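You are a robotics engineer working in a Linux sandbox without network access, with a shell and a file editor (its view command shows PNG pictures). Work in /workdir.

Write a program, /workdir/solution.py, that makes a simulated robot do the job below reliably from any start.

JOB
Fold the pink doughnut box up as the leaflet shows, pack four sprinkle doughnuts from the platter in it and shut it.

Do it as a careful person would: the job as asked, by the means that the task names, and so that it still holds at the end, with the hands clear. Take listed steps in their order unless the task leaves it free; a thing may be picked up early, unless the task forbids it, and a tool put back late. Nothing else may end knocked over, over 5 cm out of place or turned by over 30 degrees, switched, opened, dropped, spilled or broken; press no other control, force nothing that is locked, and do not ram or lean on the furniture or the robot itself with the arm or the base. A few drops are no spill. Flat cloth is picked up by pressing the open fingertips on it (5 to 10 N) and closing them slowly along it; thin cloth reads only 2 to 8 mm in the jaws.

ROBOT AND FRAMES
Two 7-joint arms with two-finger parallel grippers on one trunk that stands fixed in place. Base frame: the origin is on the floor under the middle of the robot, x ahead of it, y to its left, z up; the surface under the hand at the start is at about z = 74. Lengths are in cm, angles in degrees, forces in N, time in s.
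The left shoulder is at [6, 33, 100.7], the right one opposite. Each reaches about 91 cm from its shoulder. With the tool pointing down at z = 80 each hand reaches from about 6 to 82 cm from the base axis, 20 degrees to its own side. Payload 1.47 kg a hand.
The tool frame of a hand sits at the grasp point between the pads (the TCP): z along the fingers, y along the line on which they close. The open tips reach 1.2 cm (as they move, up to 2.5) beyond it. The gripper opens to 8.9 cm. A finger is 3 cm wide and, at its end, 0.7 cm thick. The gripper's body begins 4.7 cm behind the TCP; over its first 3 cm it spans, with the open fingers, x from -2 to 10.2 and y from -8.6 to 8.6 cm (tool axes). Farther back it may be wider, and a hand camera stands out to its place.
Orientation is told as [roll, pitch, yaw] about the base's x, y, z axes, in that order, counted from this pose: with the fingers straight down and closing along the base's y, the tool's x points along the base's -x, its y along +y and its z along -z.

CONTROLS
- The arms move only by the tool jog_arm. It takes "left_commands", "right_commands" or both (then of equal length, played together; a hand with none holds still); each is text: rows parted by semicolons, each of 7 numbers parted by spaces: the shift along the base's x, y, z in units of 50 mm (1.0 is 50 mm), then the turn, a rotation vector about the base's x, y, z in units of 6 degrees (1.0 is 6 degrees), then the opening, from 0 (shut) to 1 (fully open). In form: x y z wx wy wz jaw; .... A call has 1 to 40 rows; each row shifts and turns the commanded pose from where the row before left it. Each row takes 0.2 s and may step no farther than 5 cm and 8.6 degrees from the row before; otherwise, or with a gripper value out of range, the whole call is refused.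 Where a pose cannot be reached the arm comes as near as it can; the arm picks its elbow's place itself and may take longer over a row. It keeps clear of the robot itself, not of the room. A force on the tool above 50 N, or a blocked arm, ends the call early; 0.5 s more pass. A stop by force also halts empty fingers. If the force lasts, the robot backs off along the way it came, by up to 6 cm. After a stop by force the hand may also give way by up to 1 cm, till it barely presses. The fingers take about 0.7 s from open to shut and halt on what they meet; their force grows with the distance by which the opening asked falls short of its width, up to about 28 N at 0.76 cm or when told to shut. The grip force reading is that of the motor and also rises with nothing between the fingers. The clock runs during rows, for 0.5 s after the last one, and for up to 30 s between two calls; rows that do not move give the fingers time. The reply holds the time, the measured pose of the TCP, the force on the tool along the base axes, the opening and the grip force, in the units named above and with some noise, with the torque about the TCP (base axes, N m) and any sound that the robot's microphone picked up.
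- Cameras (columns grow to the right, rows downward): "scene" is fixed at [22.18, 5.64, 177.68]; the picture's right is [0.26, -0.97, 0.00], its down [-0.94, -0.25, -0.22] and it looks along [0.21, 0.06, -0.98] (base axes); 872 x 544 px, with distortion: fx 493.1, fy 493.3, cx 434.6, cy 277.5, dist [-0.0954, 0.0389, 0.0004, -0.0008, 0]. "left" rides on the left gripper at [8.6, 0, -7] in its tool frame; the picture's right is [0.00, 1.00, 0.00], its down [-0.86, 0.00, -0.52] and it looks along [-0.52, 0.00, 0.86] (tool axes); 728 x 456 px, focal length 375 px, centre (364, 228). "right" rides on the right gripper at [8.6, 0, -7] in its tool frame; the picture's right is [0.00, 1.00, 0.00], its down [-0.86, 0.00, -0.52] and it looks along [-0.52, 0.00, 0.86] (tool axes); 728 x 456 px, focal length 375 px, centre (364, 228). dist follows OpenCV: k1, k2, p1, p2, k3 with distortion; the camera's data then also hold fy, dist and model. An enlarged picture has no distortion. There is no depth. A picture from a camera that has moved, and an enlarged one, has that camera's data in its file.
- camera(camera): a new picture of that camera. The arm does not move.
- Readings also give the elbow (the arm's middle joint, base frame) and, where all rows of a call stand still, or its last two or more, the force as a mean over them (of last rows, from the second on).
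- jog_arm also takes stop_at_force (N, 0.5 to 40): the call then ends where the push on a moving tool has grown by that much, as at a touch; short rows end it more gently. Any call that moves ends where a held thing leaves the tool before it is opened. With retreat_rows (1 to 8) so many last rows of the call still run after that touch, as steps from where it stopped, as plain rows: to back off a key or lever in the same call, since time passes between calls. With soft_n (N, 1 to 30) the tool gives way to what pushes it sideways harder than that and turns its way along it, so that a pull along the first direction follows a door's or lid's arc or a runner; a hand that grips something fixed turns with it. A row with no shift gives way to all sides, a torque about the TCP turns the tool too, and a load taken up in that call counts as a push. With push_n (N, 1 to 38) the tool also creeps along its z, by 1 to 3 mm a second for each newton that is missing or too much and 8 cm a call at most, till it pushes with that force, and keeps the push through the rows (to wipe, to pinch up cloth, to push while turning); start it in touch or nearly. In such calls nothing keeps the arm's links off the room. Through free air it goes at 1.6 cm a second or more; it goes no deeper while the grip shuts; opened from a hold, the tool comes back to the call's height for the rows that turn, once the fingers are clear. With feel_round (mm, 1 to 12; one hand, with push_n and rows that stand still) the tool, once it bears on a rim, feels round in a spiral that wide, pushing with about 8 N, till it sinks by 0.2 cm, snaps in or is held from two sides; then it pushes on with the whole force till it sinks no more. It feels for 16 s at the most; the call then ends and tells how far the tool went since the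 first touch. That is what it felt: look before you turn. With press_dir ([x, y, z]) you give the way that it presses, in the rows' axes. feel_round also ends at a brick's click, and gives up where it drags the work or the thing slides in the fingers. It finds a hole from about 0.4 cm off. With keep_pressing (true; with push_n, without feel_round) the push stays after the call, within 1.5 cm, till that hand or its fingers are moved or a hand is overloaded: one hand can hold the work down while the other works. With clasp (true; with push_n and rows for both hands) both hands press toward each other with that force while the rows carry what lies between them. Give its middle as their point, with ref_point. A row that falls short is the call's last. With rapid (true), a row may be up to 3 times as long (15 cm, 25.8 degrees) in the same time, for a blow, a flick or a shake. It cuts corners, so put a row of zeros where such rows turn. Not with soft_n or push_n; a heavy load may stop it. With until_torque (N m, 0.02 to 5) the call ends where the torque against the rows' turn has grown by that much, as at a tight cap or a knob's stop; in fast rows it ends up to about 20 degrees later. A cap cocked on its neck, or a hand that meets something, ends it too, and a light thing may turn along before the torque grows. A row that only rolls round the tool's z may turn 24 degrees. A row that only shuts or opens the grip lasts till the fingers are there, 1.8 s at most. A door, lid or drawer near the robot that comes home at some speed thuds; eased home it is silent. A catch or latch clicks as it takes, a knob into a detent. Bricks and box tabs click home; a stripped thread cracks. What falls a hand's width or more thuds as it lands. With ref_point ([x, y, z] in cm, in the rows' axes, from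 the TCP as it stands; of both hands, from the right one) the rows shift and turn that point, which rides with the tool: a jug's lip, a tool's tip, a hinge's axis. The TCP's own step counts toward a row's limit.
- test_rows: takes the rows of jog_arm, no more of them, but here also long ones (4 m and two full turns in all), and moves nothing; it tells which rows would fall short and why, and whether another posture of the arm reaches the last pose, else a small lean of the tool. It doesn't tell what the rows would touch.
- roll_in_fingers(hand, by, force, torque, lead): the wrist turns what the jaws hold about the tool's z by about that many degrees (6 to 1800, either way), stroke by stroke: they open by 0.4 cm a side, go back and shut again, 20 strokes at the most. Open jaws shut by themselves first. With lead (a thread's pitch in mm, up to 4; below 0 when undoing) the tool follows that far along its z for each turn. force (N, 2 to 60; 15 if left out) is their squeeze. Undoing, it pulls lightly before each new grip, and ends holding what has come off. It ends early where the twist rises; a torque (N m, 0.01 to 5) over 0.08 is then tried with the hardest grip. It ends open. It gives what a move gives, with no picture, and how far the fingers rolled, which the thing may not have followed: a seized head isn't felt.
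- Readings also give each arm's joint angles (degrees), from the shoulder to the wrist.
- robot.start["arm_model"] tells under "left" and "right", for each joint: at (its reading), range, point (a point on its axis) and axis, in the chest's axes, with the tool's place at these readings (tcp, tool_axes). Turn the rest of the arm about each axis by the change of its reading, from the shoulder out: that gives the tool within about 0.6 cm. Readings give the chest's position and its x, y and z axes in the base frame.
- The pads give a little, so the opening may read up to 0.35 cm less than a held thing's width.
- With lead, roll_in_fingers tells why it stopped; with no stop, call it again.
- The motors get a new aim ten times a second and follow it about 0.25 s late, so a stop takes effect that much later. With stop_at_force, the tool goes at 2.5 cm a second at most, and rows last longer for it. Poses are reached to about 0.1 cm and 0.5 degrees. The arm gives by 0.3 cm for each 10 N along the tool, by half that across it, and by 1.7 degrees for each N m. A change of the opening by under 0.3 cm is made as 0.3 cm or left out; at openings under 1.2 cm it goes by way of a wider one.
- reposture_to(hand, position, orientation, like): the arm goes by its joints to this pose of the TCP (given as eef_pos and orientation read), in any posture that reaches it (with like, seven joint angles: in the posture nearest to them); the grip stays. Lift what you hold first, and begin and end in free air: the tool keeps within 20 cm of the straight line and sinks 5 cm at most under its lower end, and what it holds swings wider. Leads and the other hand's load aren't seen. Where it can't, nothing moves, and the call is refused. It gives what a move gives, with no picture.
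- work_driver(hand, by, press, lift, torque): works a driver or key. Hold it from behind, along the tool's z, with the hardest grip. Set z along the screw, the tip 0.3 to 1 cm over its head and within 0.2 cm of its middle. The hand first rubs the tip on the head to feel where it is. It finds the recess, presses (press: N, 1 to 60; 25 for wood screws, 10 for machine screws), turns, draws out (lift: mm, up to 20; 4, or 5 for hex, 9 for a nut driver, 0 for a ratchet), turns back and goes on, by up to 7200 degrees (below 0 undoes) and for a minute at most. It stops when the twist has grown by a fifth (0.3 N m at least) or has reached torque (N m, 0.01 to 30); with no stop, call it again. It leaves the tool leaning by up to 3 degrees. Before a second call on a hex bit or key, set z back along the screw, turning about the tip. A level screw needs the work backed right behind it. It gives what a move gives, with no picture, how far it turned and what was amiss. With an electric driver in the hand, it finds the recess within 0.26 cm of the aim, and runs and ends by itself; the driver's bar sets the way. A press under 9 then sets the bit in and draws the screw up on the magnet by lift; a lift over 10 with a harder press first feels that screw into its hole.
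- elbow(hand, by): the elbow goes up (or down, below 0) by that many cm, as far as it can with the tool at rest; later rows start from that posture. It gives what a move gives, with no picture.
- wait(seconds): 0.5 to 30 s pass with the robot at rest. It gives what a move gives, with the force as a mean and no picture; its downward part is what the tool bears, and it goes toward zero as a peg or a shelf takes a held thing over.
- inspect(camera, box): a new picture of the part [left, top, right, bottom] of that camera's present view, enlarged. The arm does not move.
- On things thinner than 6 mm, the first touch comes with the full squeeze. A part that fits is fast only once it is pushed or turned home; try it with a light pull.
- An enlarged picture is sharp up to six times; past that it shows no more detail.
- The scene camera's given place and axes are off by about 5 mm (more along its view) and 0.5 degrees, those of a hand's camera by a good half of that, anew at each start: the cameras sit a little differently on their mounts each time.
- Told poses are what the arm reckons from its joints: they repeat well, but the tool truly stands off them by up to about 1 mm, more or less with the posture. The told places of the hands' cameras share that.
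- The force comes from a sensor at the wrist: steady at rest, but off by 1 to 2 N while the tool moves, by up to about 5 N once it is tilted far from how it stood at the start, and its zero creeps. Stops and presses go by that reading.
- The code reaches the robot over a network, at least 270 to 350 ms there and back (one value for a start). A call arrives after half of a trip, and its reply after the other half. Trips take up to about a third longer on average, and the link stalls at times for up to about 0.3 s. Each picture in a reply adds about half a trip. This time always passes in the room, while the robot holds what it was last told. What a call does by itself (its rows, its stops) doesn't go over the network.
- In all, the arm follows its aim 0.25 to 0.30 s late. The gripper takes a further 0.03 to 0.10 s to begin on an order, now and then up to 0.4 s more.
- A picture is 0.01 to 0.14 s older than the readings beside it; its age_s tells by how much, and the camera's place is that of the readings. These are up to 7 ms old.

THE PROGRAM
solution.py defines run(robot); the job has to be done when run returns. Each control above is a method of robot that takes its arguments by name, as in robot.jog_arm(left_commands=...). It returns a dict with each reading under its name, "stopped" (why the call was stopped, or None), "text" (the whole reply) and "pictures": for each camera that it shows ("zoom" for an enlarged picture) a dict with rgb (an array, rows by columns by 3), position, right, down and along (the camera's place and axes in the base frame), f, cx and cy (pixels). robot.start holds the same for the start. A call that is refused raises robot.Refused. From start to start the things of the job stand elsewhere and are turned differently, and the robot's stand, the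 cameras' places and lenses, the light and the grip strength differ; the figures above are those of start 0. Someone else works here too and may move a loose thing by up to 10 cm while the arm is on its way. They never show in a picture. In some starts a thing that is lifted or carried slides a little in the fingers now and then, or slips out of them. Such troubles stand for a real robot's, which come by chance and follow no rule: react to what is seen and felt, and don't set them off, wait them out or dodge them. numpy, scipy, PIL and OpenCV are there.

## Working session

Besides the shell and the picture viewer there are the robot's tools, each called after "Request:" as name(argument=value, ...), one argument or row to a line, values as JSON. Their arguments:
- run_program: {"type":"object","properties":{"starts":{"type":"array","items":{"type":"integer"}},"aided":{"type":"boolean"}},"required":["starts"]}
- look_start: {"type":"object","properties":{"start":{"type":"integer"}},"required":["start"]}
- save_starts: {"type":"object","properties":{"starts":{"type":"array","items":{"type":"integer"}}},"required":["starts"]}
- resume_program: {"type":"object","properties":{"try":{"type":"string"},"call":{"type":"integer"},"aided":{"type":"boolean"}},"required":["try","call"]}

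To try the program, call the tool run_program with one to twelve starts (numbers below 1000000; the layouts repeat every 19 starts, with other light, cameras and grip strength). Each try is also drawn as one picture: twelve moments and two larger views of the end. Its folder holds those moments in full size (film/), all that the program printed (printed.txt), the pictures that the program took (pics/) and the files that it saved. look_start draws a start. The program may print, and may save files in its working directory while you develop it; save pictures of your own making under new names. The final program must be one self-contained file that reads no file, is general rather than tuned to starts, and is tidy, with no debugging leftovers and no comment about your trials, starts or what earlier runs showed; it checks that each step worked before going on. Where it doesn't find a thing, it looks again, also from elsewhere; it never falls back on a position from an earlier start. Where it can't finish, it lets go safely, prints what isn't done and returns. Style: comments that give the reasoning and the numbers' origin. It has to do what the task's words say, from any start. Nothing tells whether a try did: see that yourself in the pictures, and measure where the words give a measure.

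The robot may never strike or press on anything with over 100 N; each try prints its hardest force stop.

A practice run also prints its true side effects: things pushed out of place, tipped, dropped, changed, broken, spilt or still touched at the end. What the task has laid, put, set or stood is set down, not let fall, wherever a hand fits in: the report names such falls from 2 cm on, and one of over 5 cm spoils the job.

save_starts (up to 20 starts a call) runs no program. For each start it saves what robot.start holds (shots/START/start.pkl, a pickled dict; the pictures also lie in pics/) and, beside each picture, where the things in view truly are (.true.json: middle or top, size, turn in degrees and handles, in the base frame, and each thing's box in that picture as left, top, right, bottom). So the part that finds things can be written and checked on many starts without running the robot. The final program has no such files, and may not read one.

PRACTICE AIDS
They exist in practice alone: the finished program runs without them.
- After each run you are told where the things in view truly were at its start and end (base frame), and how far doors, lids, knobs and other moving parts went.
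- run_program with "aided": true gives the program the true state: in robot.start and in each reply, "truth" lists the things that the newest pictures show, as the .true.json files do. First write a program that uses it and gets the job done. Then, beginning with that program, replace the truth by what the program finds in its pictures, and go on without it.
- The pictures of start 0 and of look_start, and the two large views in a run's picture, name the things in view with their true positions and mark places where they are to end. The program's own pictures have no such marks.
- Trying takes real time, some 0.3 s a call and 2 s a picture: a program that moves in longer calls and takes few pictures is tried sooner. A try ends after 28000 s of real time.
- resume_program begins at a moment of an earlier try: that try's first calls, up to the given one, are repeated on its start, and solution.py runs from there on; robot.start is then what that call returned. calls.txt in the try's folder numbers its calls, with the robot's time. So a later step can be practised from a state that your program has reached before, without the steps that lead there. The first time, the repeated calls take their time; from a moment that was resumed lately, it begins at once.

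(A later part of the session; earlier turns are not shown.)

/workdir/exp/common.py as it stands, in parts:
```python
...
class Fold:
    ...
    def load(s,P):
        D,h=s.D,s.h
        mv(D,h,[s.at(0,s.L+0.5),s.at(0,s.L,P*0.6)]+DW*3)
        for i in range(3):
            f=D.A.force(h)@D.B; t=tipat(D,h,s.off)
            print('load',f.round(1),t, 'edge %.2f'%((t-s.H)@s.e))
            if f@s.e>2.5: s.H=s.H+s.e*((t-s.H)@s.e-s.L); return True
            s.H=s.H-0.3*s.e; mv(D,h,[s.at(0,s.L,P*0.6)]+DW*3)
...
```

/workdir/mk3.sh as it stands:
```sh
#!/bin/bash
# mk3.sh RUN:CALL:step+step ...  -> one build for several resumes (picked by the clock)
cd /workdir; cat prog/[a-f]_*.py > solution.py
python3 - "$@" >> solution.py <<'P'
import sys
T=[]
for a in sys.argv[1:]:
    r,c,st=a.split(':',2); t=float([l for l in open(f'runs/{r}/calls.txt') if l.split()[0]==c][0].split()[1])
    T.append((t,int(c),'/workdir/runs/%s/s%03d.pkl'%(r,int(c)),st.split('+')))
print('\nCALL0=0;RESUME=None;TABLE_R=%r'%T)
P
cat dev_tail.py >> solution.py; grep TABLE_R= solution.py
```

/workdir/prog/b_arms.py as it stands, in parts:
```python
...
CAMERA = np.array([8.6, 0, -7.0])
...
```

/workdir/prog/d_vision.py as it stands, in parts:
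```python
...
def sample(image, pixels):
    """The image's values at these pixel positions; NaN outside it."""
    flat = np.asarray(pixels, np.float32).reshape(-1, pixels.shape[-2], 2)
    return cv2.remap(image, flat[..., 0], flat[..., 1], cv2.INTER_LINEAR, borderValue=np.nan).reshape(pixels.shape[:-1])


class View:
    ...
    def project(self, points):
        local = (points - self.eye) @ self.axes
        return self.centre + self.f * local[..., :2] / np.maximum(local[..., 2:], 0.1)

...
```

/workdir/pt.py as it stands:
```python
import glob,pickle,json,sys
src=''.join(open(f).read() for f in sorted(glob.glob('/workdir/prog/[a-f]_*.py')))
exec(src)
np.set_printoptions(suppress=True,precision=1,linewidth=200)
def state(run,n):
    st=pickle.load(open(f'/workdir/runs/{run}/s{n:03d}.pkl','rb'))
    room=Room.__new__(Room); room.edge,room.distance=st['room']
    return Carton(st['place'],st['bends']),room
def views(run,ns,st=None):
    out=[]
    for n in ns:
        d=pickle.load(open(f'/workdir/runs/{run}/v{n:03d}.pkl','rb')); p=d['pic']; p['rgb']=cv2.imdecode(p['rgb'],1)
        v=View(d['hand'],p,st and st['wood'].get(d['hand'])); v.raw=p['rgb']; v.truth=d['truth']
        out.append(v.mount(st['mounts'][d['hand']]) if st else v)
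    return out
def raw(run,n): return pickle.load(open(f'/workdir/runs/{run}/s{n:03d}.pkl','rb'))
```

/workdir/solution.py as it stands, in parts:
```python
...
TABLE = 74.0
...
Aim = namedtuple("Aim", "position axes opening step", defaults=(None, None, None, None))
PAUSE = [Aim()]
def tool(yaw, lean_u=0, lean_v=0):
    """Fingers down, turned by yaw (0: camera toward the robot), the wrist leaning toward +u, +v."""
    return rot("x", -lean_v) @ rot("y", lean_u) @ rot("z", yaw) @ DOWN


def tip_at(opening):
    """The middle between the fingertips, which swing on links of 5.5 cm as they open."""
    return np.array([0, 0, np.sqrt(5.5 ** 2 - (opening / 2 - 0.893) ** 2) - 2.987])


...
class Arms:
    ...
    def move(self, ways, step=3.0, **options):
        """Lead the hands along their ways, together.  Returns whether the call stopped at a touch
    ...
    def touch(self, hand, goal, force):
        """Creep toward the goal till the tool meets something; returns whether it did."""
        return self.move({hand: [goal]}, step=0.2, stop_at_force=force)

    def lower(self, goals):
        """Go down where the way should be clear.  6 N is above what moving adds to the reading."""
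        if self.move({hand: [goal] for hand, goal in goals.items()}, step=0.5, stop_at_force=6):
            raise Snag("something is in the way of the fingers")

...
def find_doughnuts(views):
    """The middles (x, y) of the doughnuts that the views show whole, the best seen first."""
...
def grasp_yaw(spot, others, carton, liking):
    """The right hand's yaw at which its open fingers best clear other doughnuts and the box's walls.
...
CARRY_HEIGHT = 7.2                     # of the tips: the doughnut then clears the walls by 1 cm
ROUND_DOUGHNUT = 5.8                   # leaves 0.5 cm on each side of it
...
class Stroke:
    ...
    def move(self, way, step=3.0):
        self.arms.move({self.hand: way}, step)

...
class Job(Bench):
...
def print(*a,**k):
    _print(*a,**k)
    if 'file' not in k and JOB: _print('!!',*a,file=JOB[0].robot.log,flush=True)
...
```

View /tmp/m.png

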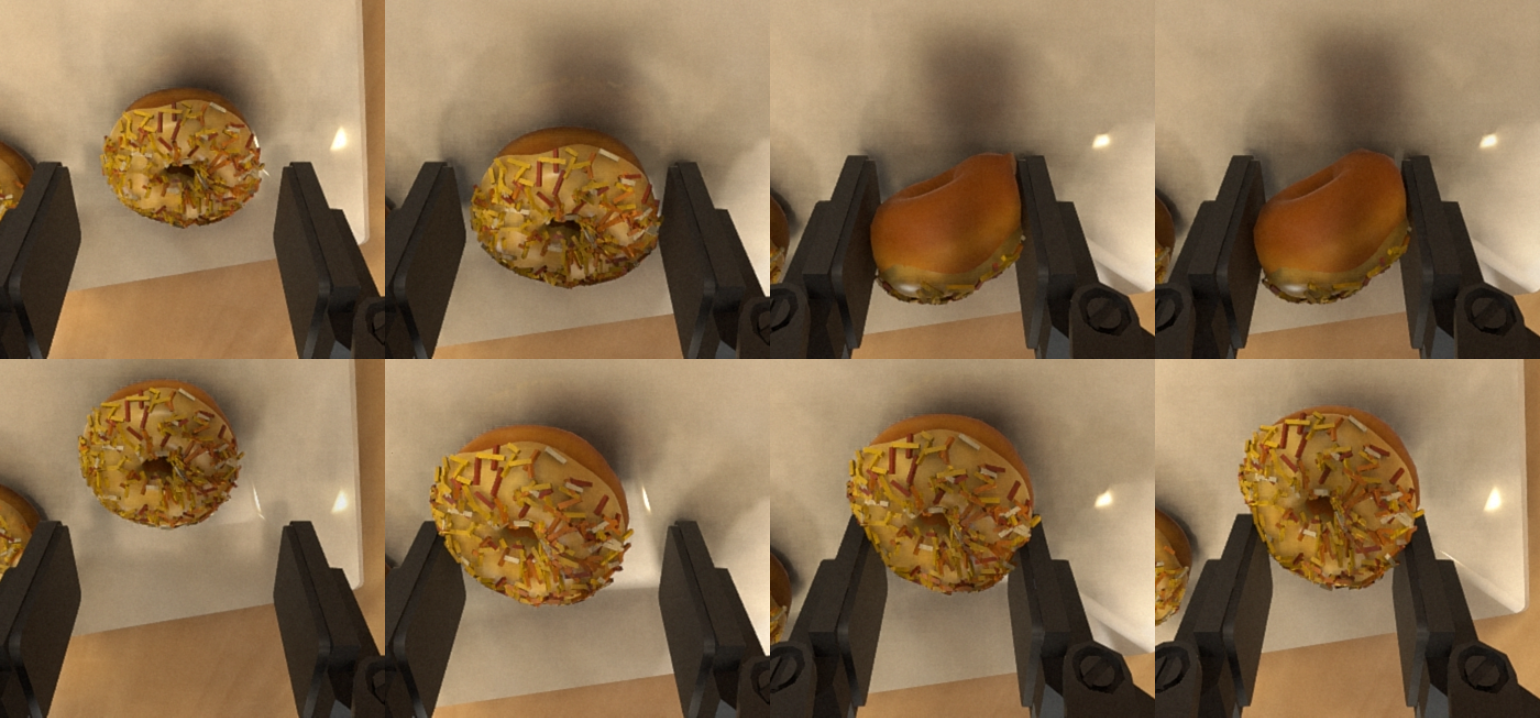

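```bash
cd /workdir && cat > probe.py <<'E'

def probe(self,height,ws,pause,liking=-70,each=True,w0=ROUND_DOUGHNUT):
    others=[np.array(s) for s in ((50.6,-19.8),(43.7,-23.5))]; spot=others[0]
    def over(height, opening): return Aim(np.r_[spot, TABLE + height] - axes @ tip_at(opening), axes, opening)
    def tell(tag):
        r=self.arms.reply; v=self.view('right')
        print(tag,self.robot.n,r['right_gripper_width'],r['right_finger_force'],r['right_contact_force'],[(t['centre'],t.get('tilt')) for t in r['truth'] if t['name']=='sprinkle doughnut' and t['centre'][1]<0 and t['centre'][0]>46])
    axes = tool(grasp_yaw(spot, [o for o in others if np.linalg.norm(o - spot) > 3], self.carton, liking))
    self.arms.move({"right": [over(12, w0), over(CARRY_HEIGHT, w0)] + PAUSE * 2})
    view=self.view('right'); aimed=spot; spot=min(find_doughnuts([view]), key=lambda s: np.linalg.norm(s - aimed))
    self.arms.move({"right": [over(CARRY_HEIGHT, w0)]})
    self.arms.lower({"right": over(3.6, w0)})
    self.arms.touch("right", over(height, w0), 2); tell('down')
    if each:
        for w in ws: self.arms.move({"right": [over(height, w)] + PAUSE * pause}); tell(w)
    else:
        self.arms.move({"right": [a for w in ws for a in [over(height, w)] + PAUSE * pause]+PAUSE*2}); tell('closed')
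    self.arms.move({"right": [over(3, ws[-1])] + PAUSE * 3},step=1); tell('up')
Job.probe=probe
E
./mk3.sh "061_start22:314:probe(1.35,(5.45,5.1,4.75,4.4,4.05),1)" && cat probe.py >> solution.py
```

```text
CALL0=0;RESUME=None;TABLE_R=[(794.9, 314, '/workdir/runs/061_start22/s314.pkl', ['probe(1.35,(5.45,5.1,4.75,4.4,4.05),1)'])]
```

Request:
resume_program(
  try="061_start22",
  call=314,
  aided=true,
)

```text
start 22: the program ran to its end; ended at 821 s after 18 calls; force stops 0; side effects: takeaway doughnut is still touched; picture: runs/068_start22/film.png
truly, at the start (base frame, cm): pink doughnut box middle [44.5, 15.9, 74.1], turned 9.0 degrees; sprinkle doughnut middle [40.2, -16.9, 75.7], turned -81.0 degrees; pink doughnut box inside top [44.5, 16.1, 74.3], turned 9.0 degrees; sprinkle doughnut middle [50.7, -20.0, 75.7], turned -11.0 degrees; sprinkle doughnut middle [43.9, -23.6, 75.7], turned 59.0 degrees; sprinkle doughnut middle [47.1, -13.1, 75.7], turned -151.0 degrees; platter middle [45.5, -18.4, 74.9], turned -151.0 degrees; pink doughnut box front wall middle [46.2, 5.3, 74.1], turned to -0.0 degrees (shut 90.0, open 0.0); pink doughnut box wall top middle [46.7, 2.5, 74.1], turned to -0.0 degrees (shut 90.0, open 0.0); pink doughnut box left side middle [34.5, 14.3, 74.1], turned to -0.0 degrees (shut 90.0, open 0.0); pink doughnut box inner wall middle [47.1, -0.3, 74.1], turned to 0.0 degrees (shut 90.0, open 0.0); pink doughnut box left front ear middle [36.1, 3.7, 74.1], turned to -0.0 degrees (shut 90.0, open 0.0); pink doughnut box right side middle [54.6, 17.5, 74.1], turned to -0.0 degrees (shut 90.0, open 0.0); pink doughnut box right front ear middle [56.3, 6.9, 74.1], turned to -0.0 degrees (shut 90.0, open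 0.0); pink doughnut box back wall middle [42.9, 26.5, 74.1], turned to -0.0 degrees (shut 90.0, open 0.0); pink doughnut box left back ear middle [32.8, 24.9, 74.1], turned to 0.0 degrees (shut 90.0, open 0.0)
truly, at the end (base frame, cm): pink doughnut box middle [44.0, 14.8, 74.1], turned 0.0 degrees; sprinkle doughnut middle [47.0, 18.1, 75.5]; pink doughnut box inside top [44.0, 14.9, 74.3], turned 0.0 degrees; sprinkle doughnut middle [40.4, 18.0, 75.5]; sprinkle doughnut middle [49.9, -19.2, 80.5]; sprinkle doughnut middle [44.1, -23.9, 75.7], turned 55.0 degrees; platter middle [46.1, -18.9, 74.9], turned -156.0 degrees; pink doughnut box lid flap middle [43.8, 38.6, 88.5], turned to 66.1 degrees (shut 90.0, open 0.0); pink doughnut box lid middle [43.8, 33.2, 81.7], turned to 5.0 degrees (shut 90.0, open 0.0); pink doughnut box left lid wing middle [36.7, 32.1, 83.5], turned to 92.3 degrees (shut 90.0, open 0.0); pink doughnut box right lid wing middle [50.9, 32.3, 83.5], turned to 91.9 degrees (shut 90.0, open 0.0); pink doughnut box back wall middle [43.9, 25.1, 75.6], turned to 33.5 degrees (shut 90.0, open 0.0); pink doughnut box front wall middle [44.0, 6.6, 76.7], turned to 89.4 degrees (shut 90.0, open 0.0); pink doughnut box wall top middle [44.0, 6.9, 79.2], turned to 91.0 degrees (shut 90.0, open 0.0); pink doughnut box left back ear middle [39.1, 22.7, 76.7], turned to 87.4 degrees (shut 90.0, open 0.0); pink doughnut box right back ear middle [48.7, 22.8, 76.7], turned to 86.8 degrees (shut 90.0, open 0.0)
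truly, parts that move: pink doughnut box front wall turns from 90 (shut) to 0 (open) degrees: -0 at the start, -0 to 89.4 on the way, 89.4 at the end; pink doughnut box wall top turns from 90 (shut) to 0 (open) degrees: -0 at the start, -0 to 91 on the way, 91 at the end; pink doughnut box left side turns from 90 (shut) to 0 (open) degrees: -0 at the start, -0 to 89.9 on the way, 89.9 at the end; pink doughnut box inner wall turns from 90 (shut) to 0 (open) degrees: 0 at the start, 0 to 88.2 on the way, 88.2 at the end; pink doughnut box left front ear turns from 90 (shut) to 0 (open) degrees: -0 at the start, -0 to -0 on the way, -0 at the end; pink doughnut box right side turns from 90 (shut) to 0 (open) degrees: -0 at the start, -0 to 89.9 on the way, 89.9 at the end; pink doughnut box right front ear turns from 90 (shut) to 0 (open) degrees: -0 at the start, -0 to -0 on the way, -0 at the end; pink doughnut box back wall turns from 90 (shut) to 0 (open) degrees: -0 at the start, -0 to 33.5 on the way, 33.5 at the end
down 320 5.8 0.1 [0.3, -0.6, 1.4] [([50.7, -20.0, 75.7], 0)]
5.45 322 5.4 0.1 [0.2, -0.6, 1.5] [([50.7, -20.0, 75.7], 0)]
5.1 324 5.11 0.0 [0.3, -0.5, 1.3] [([50.7, -20.0, 75.7], 0)]
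4.75 326 4.72 0.6 [0.7, -1.0, 0.7] [([50.6, -19.4, 76.1], None)]
4.4 328 4.25 1.1 [-1.4, 1.3, 7.3] [([50.7, -19.4, 76.7], None)]
4.05 330 3.89 0.4 [-1.5, -1.6, 6.0] [([50.3, -19.0, 75.8], None)]
up 332 4.39 1.6 [-0.8, -1.2, 1.0] [([49.9, -19.2, 80.5], None)]
calls 332 real 62 {'NS': 90, 'FS': 90, 'NFE': 0, 'FFE': 0, 'NBE': 87, 'FBE': 87, 'NW': 92, 'FWi': 92, 'TU': 66, 'FW': 89, 'WT': 91, 'IW': 88, 'BW': 34, 'LID': 5}
```

```bash
cd /workdir && cat > /tmp/m.py <<'E'
import sys
exec(open('/workdir/pt.py').read())
st=raw('066_start22',318)
ns=[int(a) for a in sys.argv[2:]]
vs=views(sys.argv[1],ns,st)
cr=[v.raw[130:456,190:540] for v in vs]
cr+=[cr[0]*0]*(-len(cr)%3)
im=np.vstack([np.hstack(cr[i:i+3]) for i in range(0,len(cr),3)])
cv2.imwrite('/tmp/m.png',im[...,::-1])
E
python3 /tmp/m.py 068_start22 322 324 326 328 330 332; ./lg 055_start3 290 345 | grep -E "pick|touch|==" | head -30
```

```text
293 touch l[12.9 19.6 0.4] F[ 0 0 1]  ST 5 : touch
311 touch r[-13  22.2  0.6] F[0 0 0]  ST 6 : touch
328 touch r[-12.8 22.4  0.6] F[ 0 1 0]  ST 5 : touch
345 touch r[-12.8 22.3  0.6] F[ 0 1 0]  ST 5 : touch
```

View /tmp/m.png

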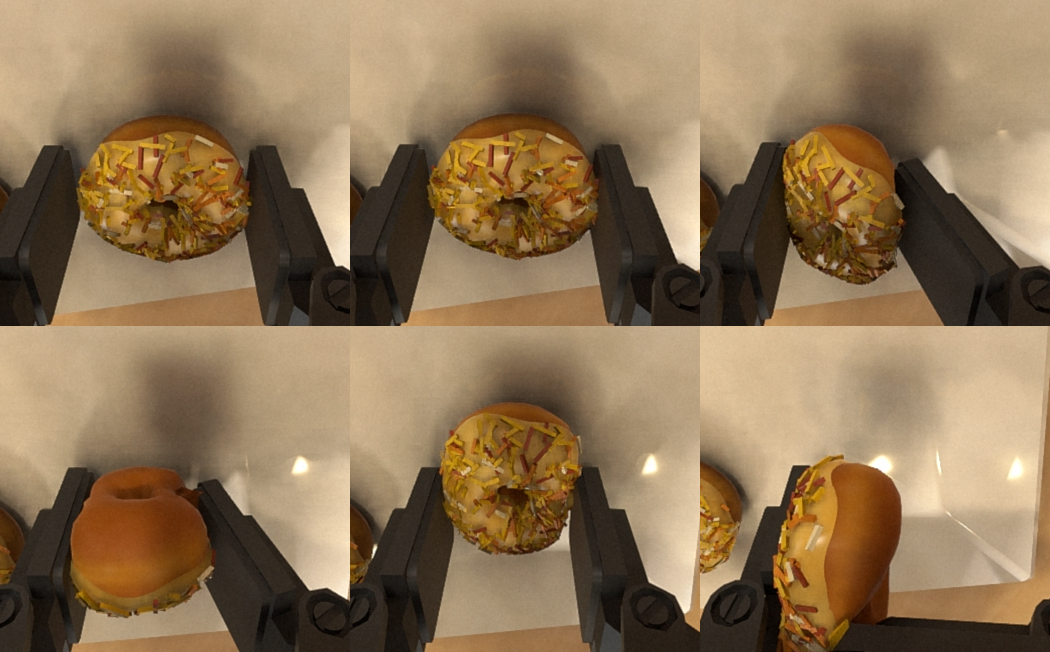

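```bash
cd /workdir && grep -E "pick<|carry<" runs/055_start3/log.txt | cut -c1-110 | head -20; ./mk3.sh "061_start22:314:probe(1.35,(5.8,5.2,4.6,3.9),0,-15,False)" && cat probe.py >> solution.py
```

```text
68 carry<fold_flap<fold_sides l[ 4.6 -1.3 2.6] F[ 3 1 25] w0.0 (rF[-3 2 26]) FS149 FFE-33 FBE-33 
83 carry<fold_flap<fold_sides l[ 4.2 -1.3 1.9] F[-3 2 30] w0.0 (rF[ 1 5 24]) FS161 FFE-79 FBE-79 
119 carry<fold_flap<fold_sides (lF[ 5 -1 25]) r[-3.6 1.4 2.5] F[ 2 -2 16] w0.0 NS157 NFE-62 NBE-62 
134 carry<fold_flap<fold_sides (lF[ 4 -1 24]) r[-4.1 1.2 2 ] F[-12 -8 25] w0.0 NS162 NFE-79 NBE-79 
248 carry<fold_front<run (lF[ 2 3 25]) r[-2.8 -7.8 10.7] F[ 1 -0 0] w0.0 NS90 NFE90 FFE90 FW88 WT8 IW7 
298 carry<fold_flap<fold_lid_flaps l[ 4.3 19.6 1.1] F[ 0 -1 8] w0.0 (rF[-2 2 25]) FWi172 
350 carry<fold_flap<fold_lid_flaps (lF[ 6 -1 23]) r[-4.6 22.1 1.3] F[-0 1 4] w0.0 NW172 
368 carry<fold_flap<fold_lid_flaps l[-0.1 26.6 2.9] F[0 2 0] w0.0 (rF[ 1 -1 26]) TU133 
383 carry<fold_flap<fold_lid_flaps l[-0.1 26  2 ] F[1 0 2] w0.0 (rF[ 3 2 24]) TU149 
427 pick<pack<run r[ -0.1 -29.4  7 ] F[-0 1 -1] w5.8  
428 view<pick<pack  
429 pick<pack<run r[ -0 -29.7  7 ] F[ 0 1 -1] w5.8  
430 lower<pick<pack r[ -0 -29.7  3.5] F[-0 1 -0] w5.8  
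431 touch<pick<pack r[ 0 -29.7  1.2] F[-0 1 0] w5.8  stopped in row 15 (right hand): the force on the tool cha
432 pick<pack<run r[ -0.2 -29.7  1.3] F[-0 1 -1] w3.7 g1.1  
433 carry<pack<run r[3.1 3.2 6.9] F[ 0 1 -1] w3.7  
434 view<carry<pack  
435 view<carry<pack  
436 touch<carry<pack r[3.1 3.3 0.7] F[-0 1 1] w3.7 g1.9  
437 carry<pack<run r[3 3.2 3.7] F[-0 1 -0] w5.8  
CALL0=0;RESUME=None;TABLE_R=[(794.9, 314, '/workdir/runs/061_start22/s314.pkl', ['probe(1.35,(5.8,5.2,4.6,3.9),0,-15,False)'])]
```

Request:
resume_program(
  try="061_start22",
  call=314,
  aided=true,
)

```text
start 22: the program ran to its end; ended at 813 s after 10 calls; force stops 0; side effects: takeaway doughnut is still touched; picture: runs/069_start22/film.png
truly, at the start (base frame, cm): pink doughnut box middle [44.5, 15.9, 74.1], turned 9.0 degrees; sprinkle doughnut middle [40.2, -16.9, 75.7], turned -81.0 degrees; pink doughnut box inside top [44.5, 16.1, 74.3], turned 9.0 degrees; sprinkle doughnut middle [50.7, -20.0, 75.7], turned -11.0 degrees; sprinkle doughnut middle [43.9, -23.6, 75.7], turned 59.0 degrees; sprinkle doughnut middle [47.1, -13.1, 75.7], turned -151.0 degrees; platter middle [45.5, -18.4, 74.9], turned -151.0 degrees; pink doughnut box front wall middle [46.2, 5.3, 74.1], turned to -0.0 degrees (shut 90.0, open 0.0); pink doughnut box wall top middle [46.7, 2.5, 74.1], turned to -0.0 degrees (shut 90.0, open 0.0); pink doughnut box left side middle [34.5, 14.3, 74.1], turned to -0.0 degrees (shut 90.0, open 0.0); pink doughnut box inner wall middle [47.1, -0.3, 74.1], turned to 0.0 degrees (shut 90.0, open 0.0); pink doughnut box left front ear middle [36.1, 3.7, 74.1], turned to -0.0 degrees (shut 90.0, open 0.0); pink doughnut box right side middle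 [54.6, 17.5, 74.1], turned to -0.0 degrees (shut 90.0, open 0.0); pink doughnut box right front ear middle [56.3, 6.9, 74.1], turned to -0.0 degrees (shut 90.0, open 0.0); pink doughnut box back wall middle [42.9, 26.5, 74.1], turned to -0.0 degrees (shut 90.0, open 0.0); pink doughnut box left back ear middle [32.8, 24.9, 74.1], turned to 0.0 degrees (shut 90.0, open 0.0)
truly, at the end (base frame, cm): pink doughnut box middle [44.0, 14.8, 74.1], turned 0.0 degrees; sprinkle doughnut middle [47.0, 18.1, 75.5]; pink doughnut box inside top [44.0, 14.9, 74.3], turned 0.0 degrees; sprinkle doughnut middle [40.4, 18.0, 75.5]; sprinkle doughnut middle [43.9, -23.6, 75.7], turned 59.0 degrees; sprinkle doughnut middle [50.8, -20.1, 77.6]; platter middle [45.5, -18.4, 74.9], turned -151.0 degrees; pink doughnut box lid flap middle [43.8, 38.6, 88.5], turned to 66.1 degrees (shut 90.0, open 0.0); pink doughnut box lid middle [43.8, 33.2, 81.7], turned to 5.0 degrees (shut 90.0, open 0.0); pink doughnut box left lid wing middle [36.7, 32.1, 83.5], turned to 92.3 degrees (shut 90.0, open 0.0); pink doughnut box right lid wing middle [50.9, 32.3, 83.5], turned to 91.9 degrees (shut 90.0, open 0.0); pink doughnut box back wall middle [43.9, 25.1, 75.6], turned to 33.5 degrees (shut 90.0, open 0.0); pink doughnut box front wall middle [44.0, 6.6, 76.7], turned to 89.4 degrees (shut 90.0, open 0.0); pink doughnut box wall top middle [44.0, 6.9, 79.2], turned to 91.0 degrees (shut 90.0, open 0.0); pink doughnut box left back ear middle [39.1, 22.7, 76.7], turned to 87.4 degrees (shut 90.0, open 0.0); pink doughnut box right back ear middle [48.7, 22.8, 76.7], turned to 86.8 degrees (shut 90.0, open 0.0)
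truly, parts that move: pink doughnut box front wall turns from 90 (shut) to 0 (open) degrees: -0 at the start, -0 to 89.4 on the way, 89.4 at the end; pink doughnut box wall top turns from 90 (shut) to 0 (open) degrees: -0 at the start, -0 to 91 on the way, 91 at the end; pink doughnut box left side turns from 90 (shut) to 0 (open) degrees: -0 at the start, -0 to 89.9 on the way, 89.9 at the end; pink doughnut box inner wall turns from 90 (shut) to 0 (open) degrees: 0 at the start, 0 to 88.2 on the way, 88.2 at the end; pink doughnut box left front ear turns from 90 (shut) to 0 (open) degrees: -0 at the start, -0 to -0 on the way, -0 at the end; pink doughnut box right side turns from 90 (shut) to 0 (open) degrees: -0 at the start, -0 to 89.9 on the way, 89.9 at the end; pink doughnut box right front ear turns from 90 (shut) to 0 (open) degrees: -0 at the start, -0 to -0 on the way, -0 at the end; pink doughnut box back wall turns from 90 (shut) to 0 (open) degrees: -0 at the start, -0 to 33.5 on the way, 33.5 at the end
down 320 5.8 0.1 [0.2, -0.8, 1.3] [([50.7, -20.0, 75.7], 0)]
closed 322 3.92 1.1 [0.1, -0.6, 1.2] [([50.8, -20.0, 75.9], None)]
up 324 3.92 0.9 [0.2, -0.6, 1.2] [([50.8, -20.0, 77.6], None)]
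calls 324 real 34 {'NS': 90, 'FS': 90, 'NFE': 0, 'FFE': 0, 'NBE': 87, 'FBE': 87, 'NW': 92, 'FWi': 92, 'TU': 66, 'FW': 89, 'WT': 91, 'IW': 88, 'BW': 34, 'LID': 5}
```

```bash
cd /workdir && cat > /tmp/g.py <<'E'
exec(open('/workdir/pt.py').read())
import os
def icing(v):
    # tool frame from the camera
    Rc=np.transpose([[0,1,0],[-.857,0,-.515],[-.515,0,.857]])
    A=v.told[1]@Rc.T; tcp=v.told[0]-A@CAMERA
    pts=np.array([(x,y,0) for x in np.linspace(-1.8,1.4,17) for y in np.linspace(-1.5,1.5,13) if np.hypot(x/1.3,y)<1.55 and np.hypot(x,y)>0.6])+tip_at(3.9)-(0,0,1.4)
    px=v.project(tcp+pts@A.T)
    p,y=sample(v.pink,px),sample(v.yellow,px)
    return np.nanmedian(p),np.nanmedian(y),np.mean((y>1.3)&(p<0.3)),np.mean((y>1.3)&(p<0.5)),np.mean(y>1.3),np.isnan(p).mean()
np.set_printoptions(precision=2)
st=raw('066_start22',318)
for r,ns in (('067_start22',(329,331,343,345)),('068_start22',(326,328,330,332)),('069_start22',(322,324)),('061_start22',(324,))):
    for n,v in zip(ns,views(r,ns,st)): print(r,n,np.array(icing(v)))
for r in sorted(glob.glob('runs/058*')+glob.glob('runs/061*')+glob.glob('runs/057*')):
    ss=sorted(glob.glob(r+'/s*.pkl')); st=pickle.load(open(ss[-1],'rb')); out=[]
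    for f in sorted(glob.glob(r+'/v[34]*.pkl')):
        d=pickle.load(open(f,'rb'))
        if d['hand']=='right' and 'carry' in d['who']: out.append(icing(views(r[5:],[d['n']],st)[0]))
    if out: print(r,np.array(out)[:,0],np.array(out)[:,2],np.array(out)[:,3])
E
python3 /tmp/g.py
```

```text
067_start22 329 [0.58 2.8  0.38 0.47 0.99 0.  ]
067_start22 331 [0.54 2.78 0.38 0.48 1.   0.  ]
067_start22 343 [ 0.06 -0.01  0.3   0.34  0.38  0.03]
067_start22 345 [ 0.03 -0.06  0.29  0.31  0.33  0.02]
068_start22 326 [-0.18  1.94  0.51  0.57  0.66  0.2 ]
068_start22 328 [0.74 2.75 0.21 0.34 0.93 0.07]
068_start22 330 [0.04 1.55 0.43 0.48 0.54 0.  ]
068_start22 332 [0.33 2.5  0.29 0.45 0.83 0.  ]
069_start22 322 [-0.27  1.95  0.78  0.82  0.88  0.05]
069_start22 324 [-0.29  1.95  0.8   0.83  0.89  0.06]
061_start22 324 [1.23 0.48 0.   0.   0.38 0.  ]
runs/057_start12 [-0.13 -0.34 -0.38 -0.2 ] [0.41 0.89 0.89 0.38] [0.5  0.9  0.92 0.43]
runs/057_start4 [ 0.13 -0.43 -0.35 -0.05] [0.15 0.28 0.36 0.33] [0.16 0.29 0.38 0.36]
runs/057_start8 [-0.05 -0.16 -0.17  0.02] [0.62 0.52 0.71 0.48] [0.7  0.59 0.8  0.61]
runs/058_start0 [ 0.22 -0.27 -0.23 -0.09] [0.11 0.3  0.42 0.39] [0.13 0.31 0.46 0.44]
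runs/058_start1 [-0.04 -0.29 -0.29 -0.01] [0.38 0.77 0.83 0.44] [0.41 0.83 0.87 0.47]
runs/058_start10 [-0.21 -0.28  0.02] [0.71 0.79 0.52] [0.77 0.85 0.6 ]
runs/058_start11 [-0.32 -0.26  0.04] [0.36 0.36 0.16] [0.37 0.42 0.17]
runs/058_start13 [-0.28 -0.34 -0.1 ] [0.73 0.73 0.2 ] [0.8  0.75 0.24]
runs/058_start15 [-0.03 -0.27 -0.21 -0.  ] [0.43 0.84 0.83 0.46] [0.47 0.86 0.88 0.54]
runs/058_start21 [-0.24 -0.35 -0.11] [0.43 0.38 0.29] [0.48 0.41 0.33]
runs/061_start13 [ 0.22 -0.35 -0.34 -0.13] [0.15 0.73 0.69 0.29] [0.18 0.77 0.73 0.32]
runs/061_start22 [-0.18  1.23 -0.32] [0.69 0.   0.78] [0.74 0.   0.8 ]
runs/061_start24 [-0.22 -0.26 -0.11] [0.75 0.69 0.6 ] [0.79 0.74 0.66]
runs/061_start26 [-0.28 -0.17  0.37] [0.41 0.59 0.1 ] [0.45 0.63 0.12]
runs/061_start28 [-0.06 -0.22 -0.24 -0.14] [0.65 0.76 0.82 0.65] [0.7  0.82 0.89 0.69]
runs/061_start33 [-0.17 -0.19 -0.05] [0.57 0.6  0.21] [0.63 0.64 0.24]
runs/061_start35 [-0.07 -0.34 -0.28 -0.14] [0.52 0.85 0.78 0.71] [0.57 0.88 0.84 0.79]
runs/061_start36 [-0.26 -0.31  0.03] [0.71 0.84 0.28] [0.75 0.89 0.31]
runs/061_start37 [-0.24 -0.28 -0.03] [0.66 0.73 0.5 ] [0.73 0.77 0.56]
```

```bash
cd /workdir && cat > /tmp/g2.py <<'E'
exec(open('/workdir/pt.py').read())
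rows=[]
for r in ['runs/057_start4','runs/058_start0','runs/058_start11','runs/061_start13','runs/061_start26']:
    ss=sorted(glob.glob(r+'/s*.pkl')); st=pickle.load(open(ss[-1],'rb')); out=[]
    for f in sorted(glob.glob(r+'/v[34]*.pkl')):
        d=pickle.load(open(f,'rb'))
        if d['hand']=='right' and 'carry' in d['who']: out.append(views(r[5:],[d['n']],st)[0].raw[215:456,245:485])
    out+=[out[0]*0]*(4-len(out)); rows.append(np.hstack(out))
cv2.imwrite('/tmp/m.png',np.vstack(rows)[...,::-1])
E
python3 /tmp/g2.py
```

```text
(no output)
```

View /tmp/m.png

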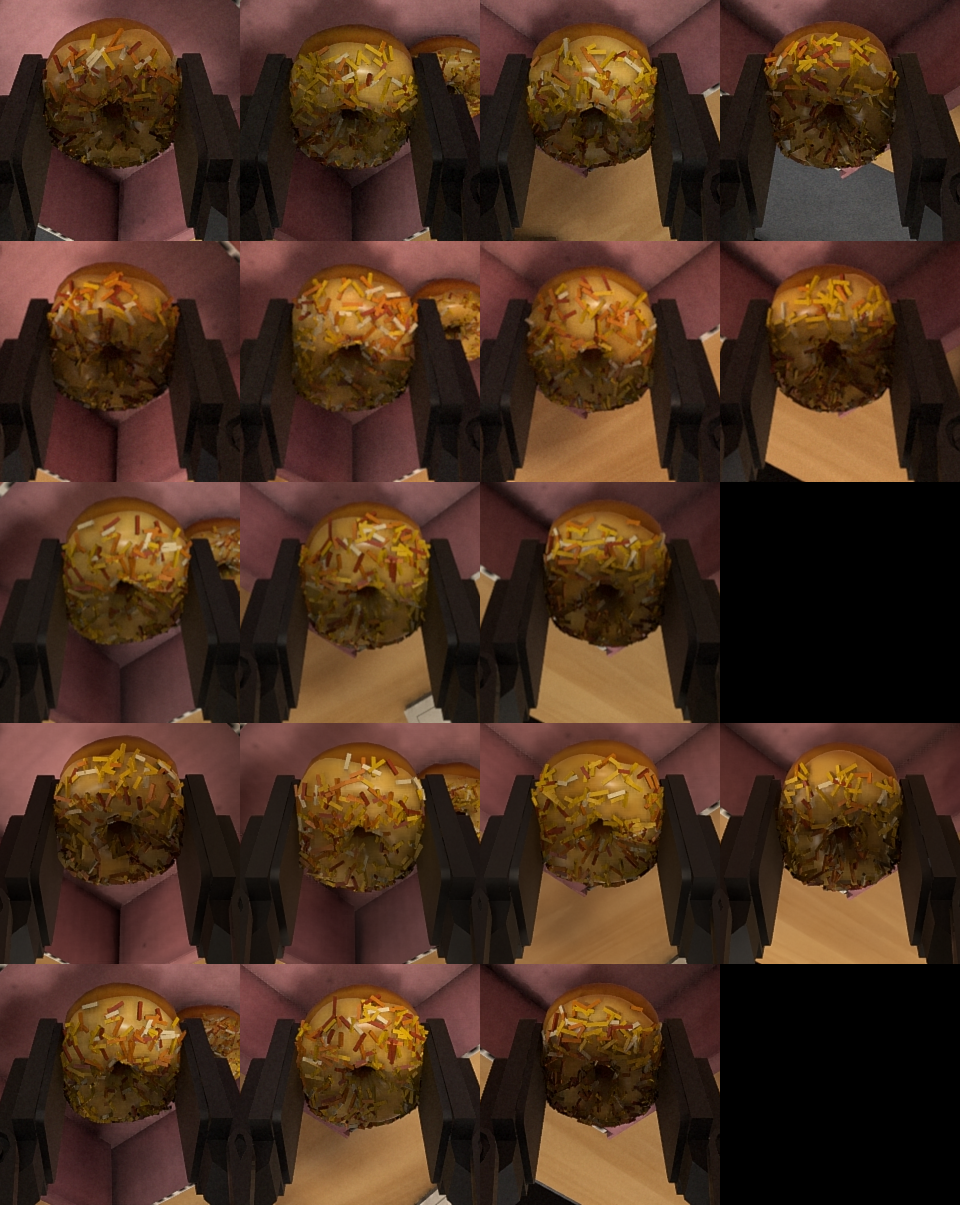

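```bash
cd /workdir && python3 - <<'E'
s=open('/tmp/g.py').read()
a=s.index("    pts=np"); b=s.index("np.set_printoptions")
s=s[:a]+'''    pts=np.array([(x,y,0) for x in np.linspace(-0.5,1.3,19) for y in np.linspace(-1.3,1.3,27)])+tip_at(3.9)-(0,0,1.4)
    px=v.project(tcp+pts@A.T)
    g=v.raw.astype(np.float32).sum(2)+30
    t=np.abs(cv2.GaussianBlur(g,(0,0),1.2)/cv2.GaussianBlur(g,(0,0),4)-1)
    s=sample(t,px)*100
    return np.mean(s),np.median(s),np.percentile(s,75),px[:,1].min(),px[:,1].max(),px[:,0].min(),px[:,0].max()
'''+s[b:].replace("np.array(out)[:,2],np.array(out)[:,3]","np.array(out)[:,1]")
open('/tmp/g.py','w').write(s)
E
python3 /tmp/g.py
```

```text
067_start22 329 [  1.31   0.79   1.51 304.05 349.59 301.69 396.74]
067_start22 331 [  1.45   0.87   1.65 304.05 349.59 301.69 396.74]
067_start22 343 [  6.89   5.14   9.91 304.05 349.59 301.69 396.74]
067_start22 345 [  6.9    5.    10.5  304.05 349.59 301.69 396.74]
068_start22 326 [  9.39   6.48  11.47 304.05 349.59 301.69 396.74]
068_start22 328 [  3.01   0.93   1.86 304.05 349.59 301.69 396.74]
068_start22 330 [  8.91   7.32  12.42 304.05 349.59 301.69 396.74]
068_start22 332 [  4.47   1.83   5.89 304.05 349.59 301.69 396.74]
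069_start22 322 [  9.39   6.45  12.63 304.05 349.59 301.69 396.74]
069_start22 324 [  8.51   6.62  10.77 304.05 349.59 301.69 396.74]
061_start22 324 [  2.45   1.49   2.92 304.05 349.59 301.69 396.74]
runs/057_start12 [9.12 8.71 8.49 9.05] [6.74 6.42 6.04 6.52]
runs/057_start4 [8.03 7.91 9.59 8.98] [6.19 5.53 7.59 7.18]
runs/057_start8 [8.92 9.   8.13 9.15] [6.64 6.26 6.06 7.43]
runs/058_start0 [8.04 7.94 7.85 7.69] [6.62 5.56 5.46 6.34]
runs/058_start1 [9.01 8.6  8.67 9.96] [7.07 5.8  6.78 8.31]
runs/058_start10 [8.3  8.49 8.89] [5.88 5.89 6.41]
runs/058_start11 [8.18 7.91 8.14] [6.07 5.72 6.29]
runs/058_start13 [8.46 7.92 8.34] [6.6  5.25 6.53]
runs/058_start15 [ 8.18  7.21  8.51 10.15] [6.46 5.23 6.86 8.17]
runs/058_start21 [9.21 8.86 9.05] [5.97 6.79 7.  ]
runs/061_start13 [8.96 7.07 7.67 9.19] [7.18 4.89 6.06 6.68]
runs/061_start22 [7.67 2.45 7.92] [6.02 1.49 5.86]
runs/061_start24 [8.14 8.07 8.57] [5.75 6.01 6.21]
runs/061_start26 [9.06 8.36 9.12] [6.82 6.5  7.48]
runs/061_start28 [8.6  7.87 6.87 8.66] [6.51 5.61 4.67 6.42]
runs/061_start33 [7.23 8.3  7.98] [5.22 5.79 6.25]
runs/061_start35 [9.45 8.06 8.27 9.32] [7.26 5.16 5.97 7.16]
runs/061_start36 [9.87 8.59 8.54] [7.38 6.21 6.88]
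runs/061_start37 [8.23 8.17 8.99] [5.91 6.14 6.82]
```

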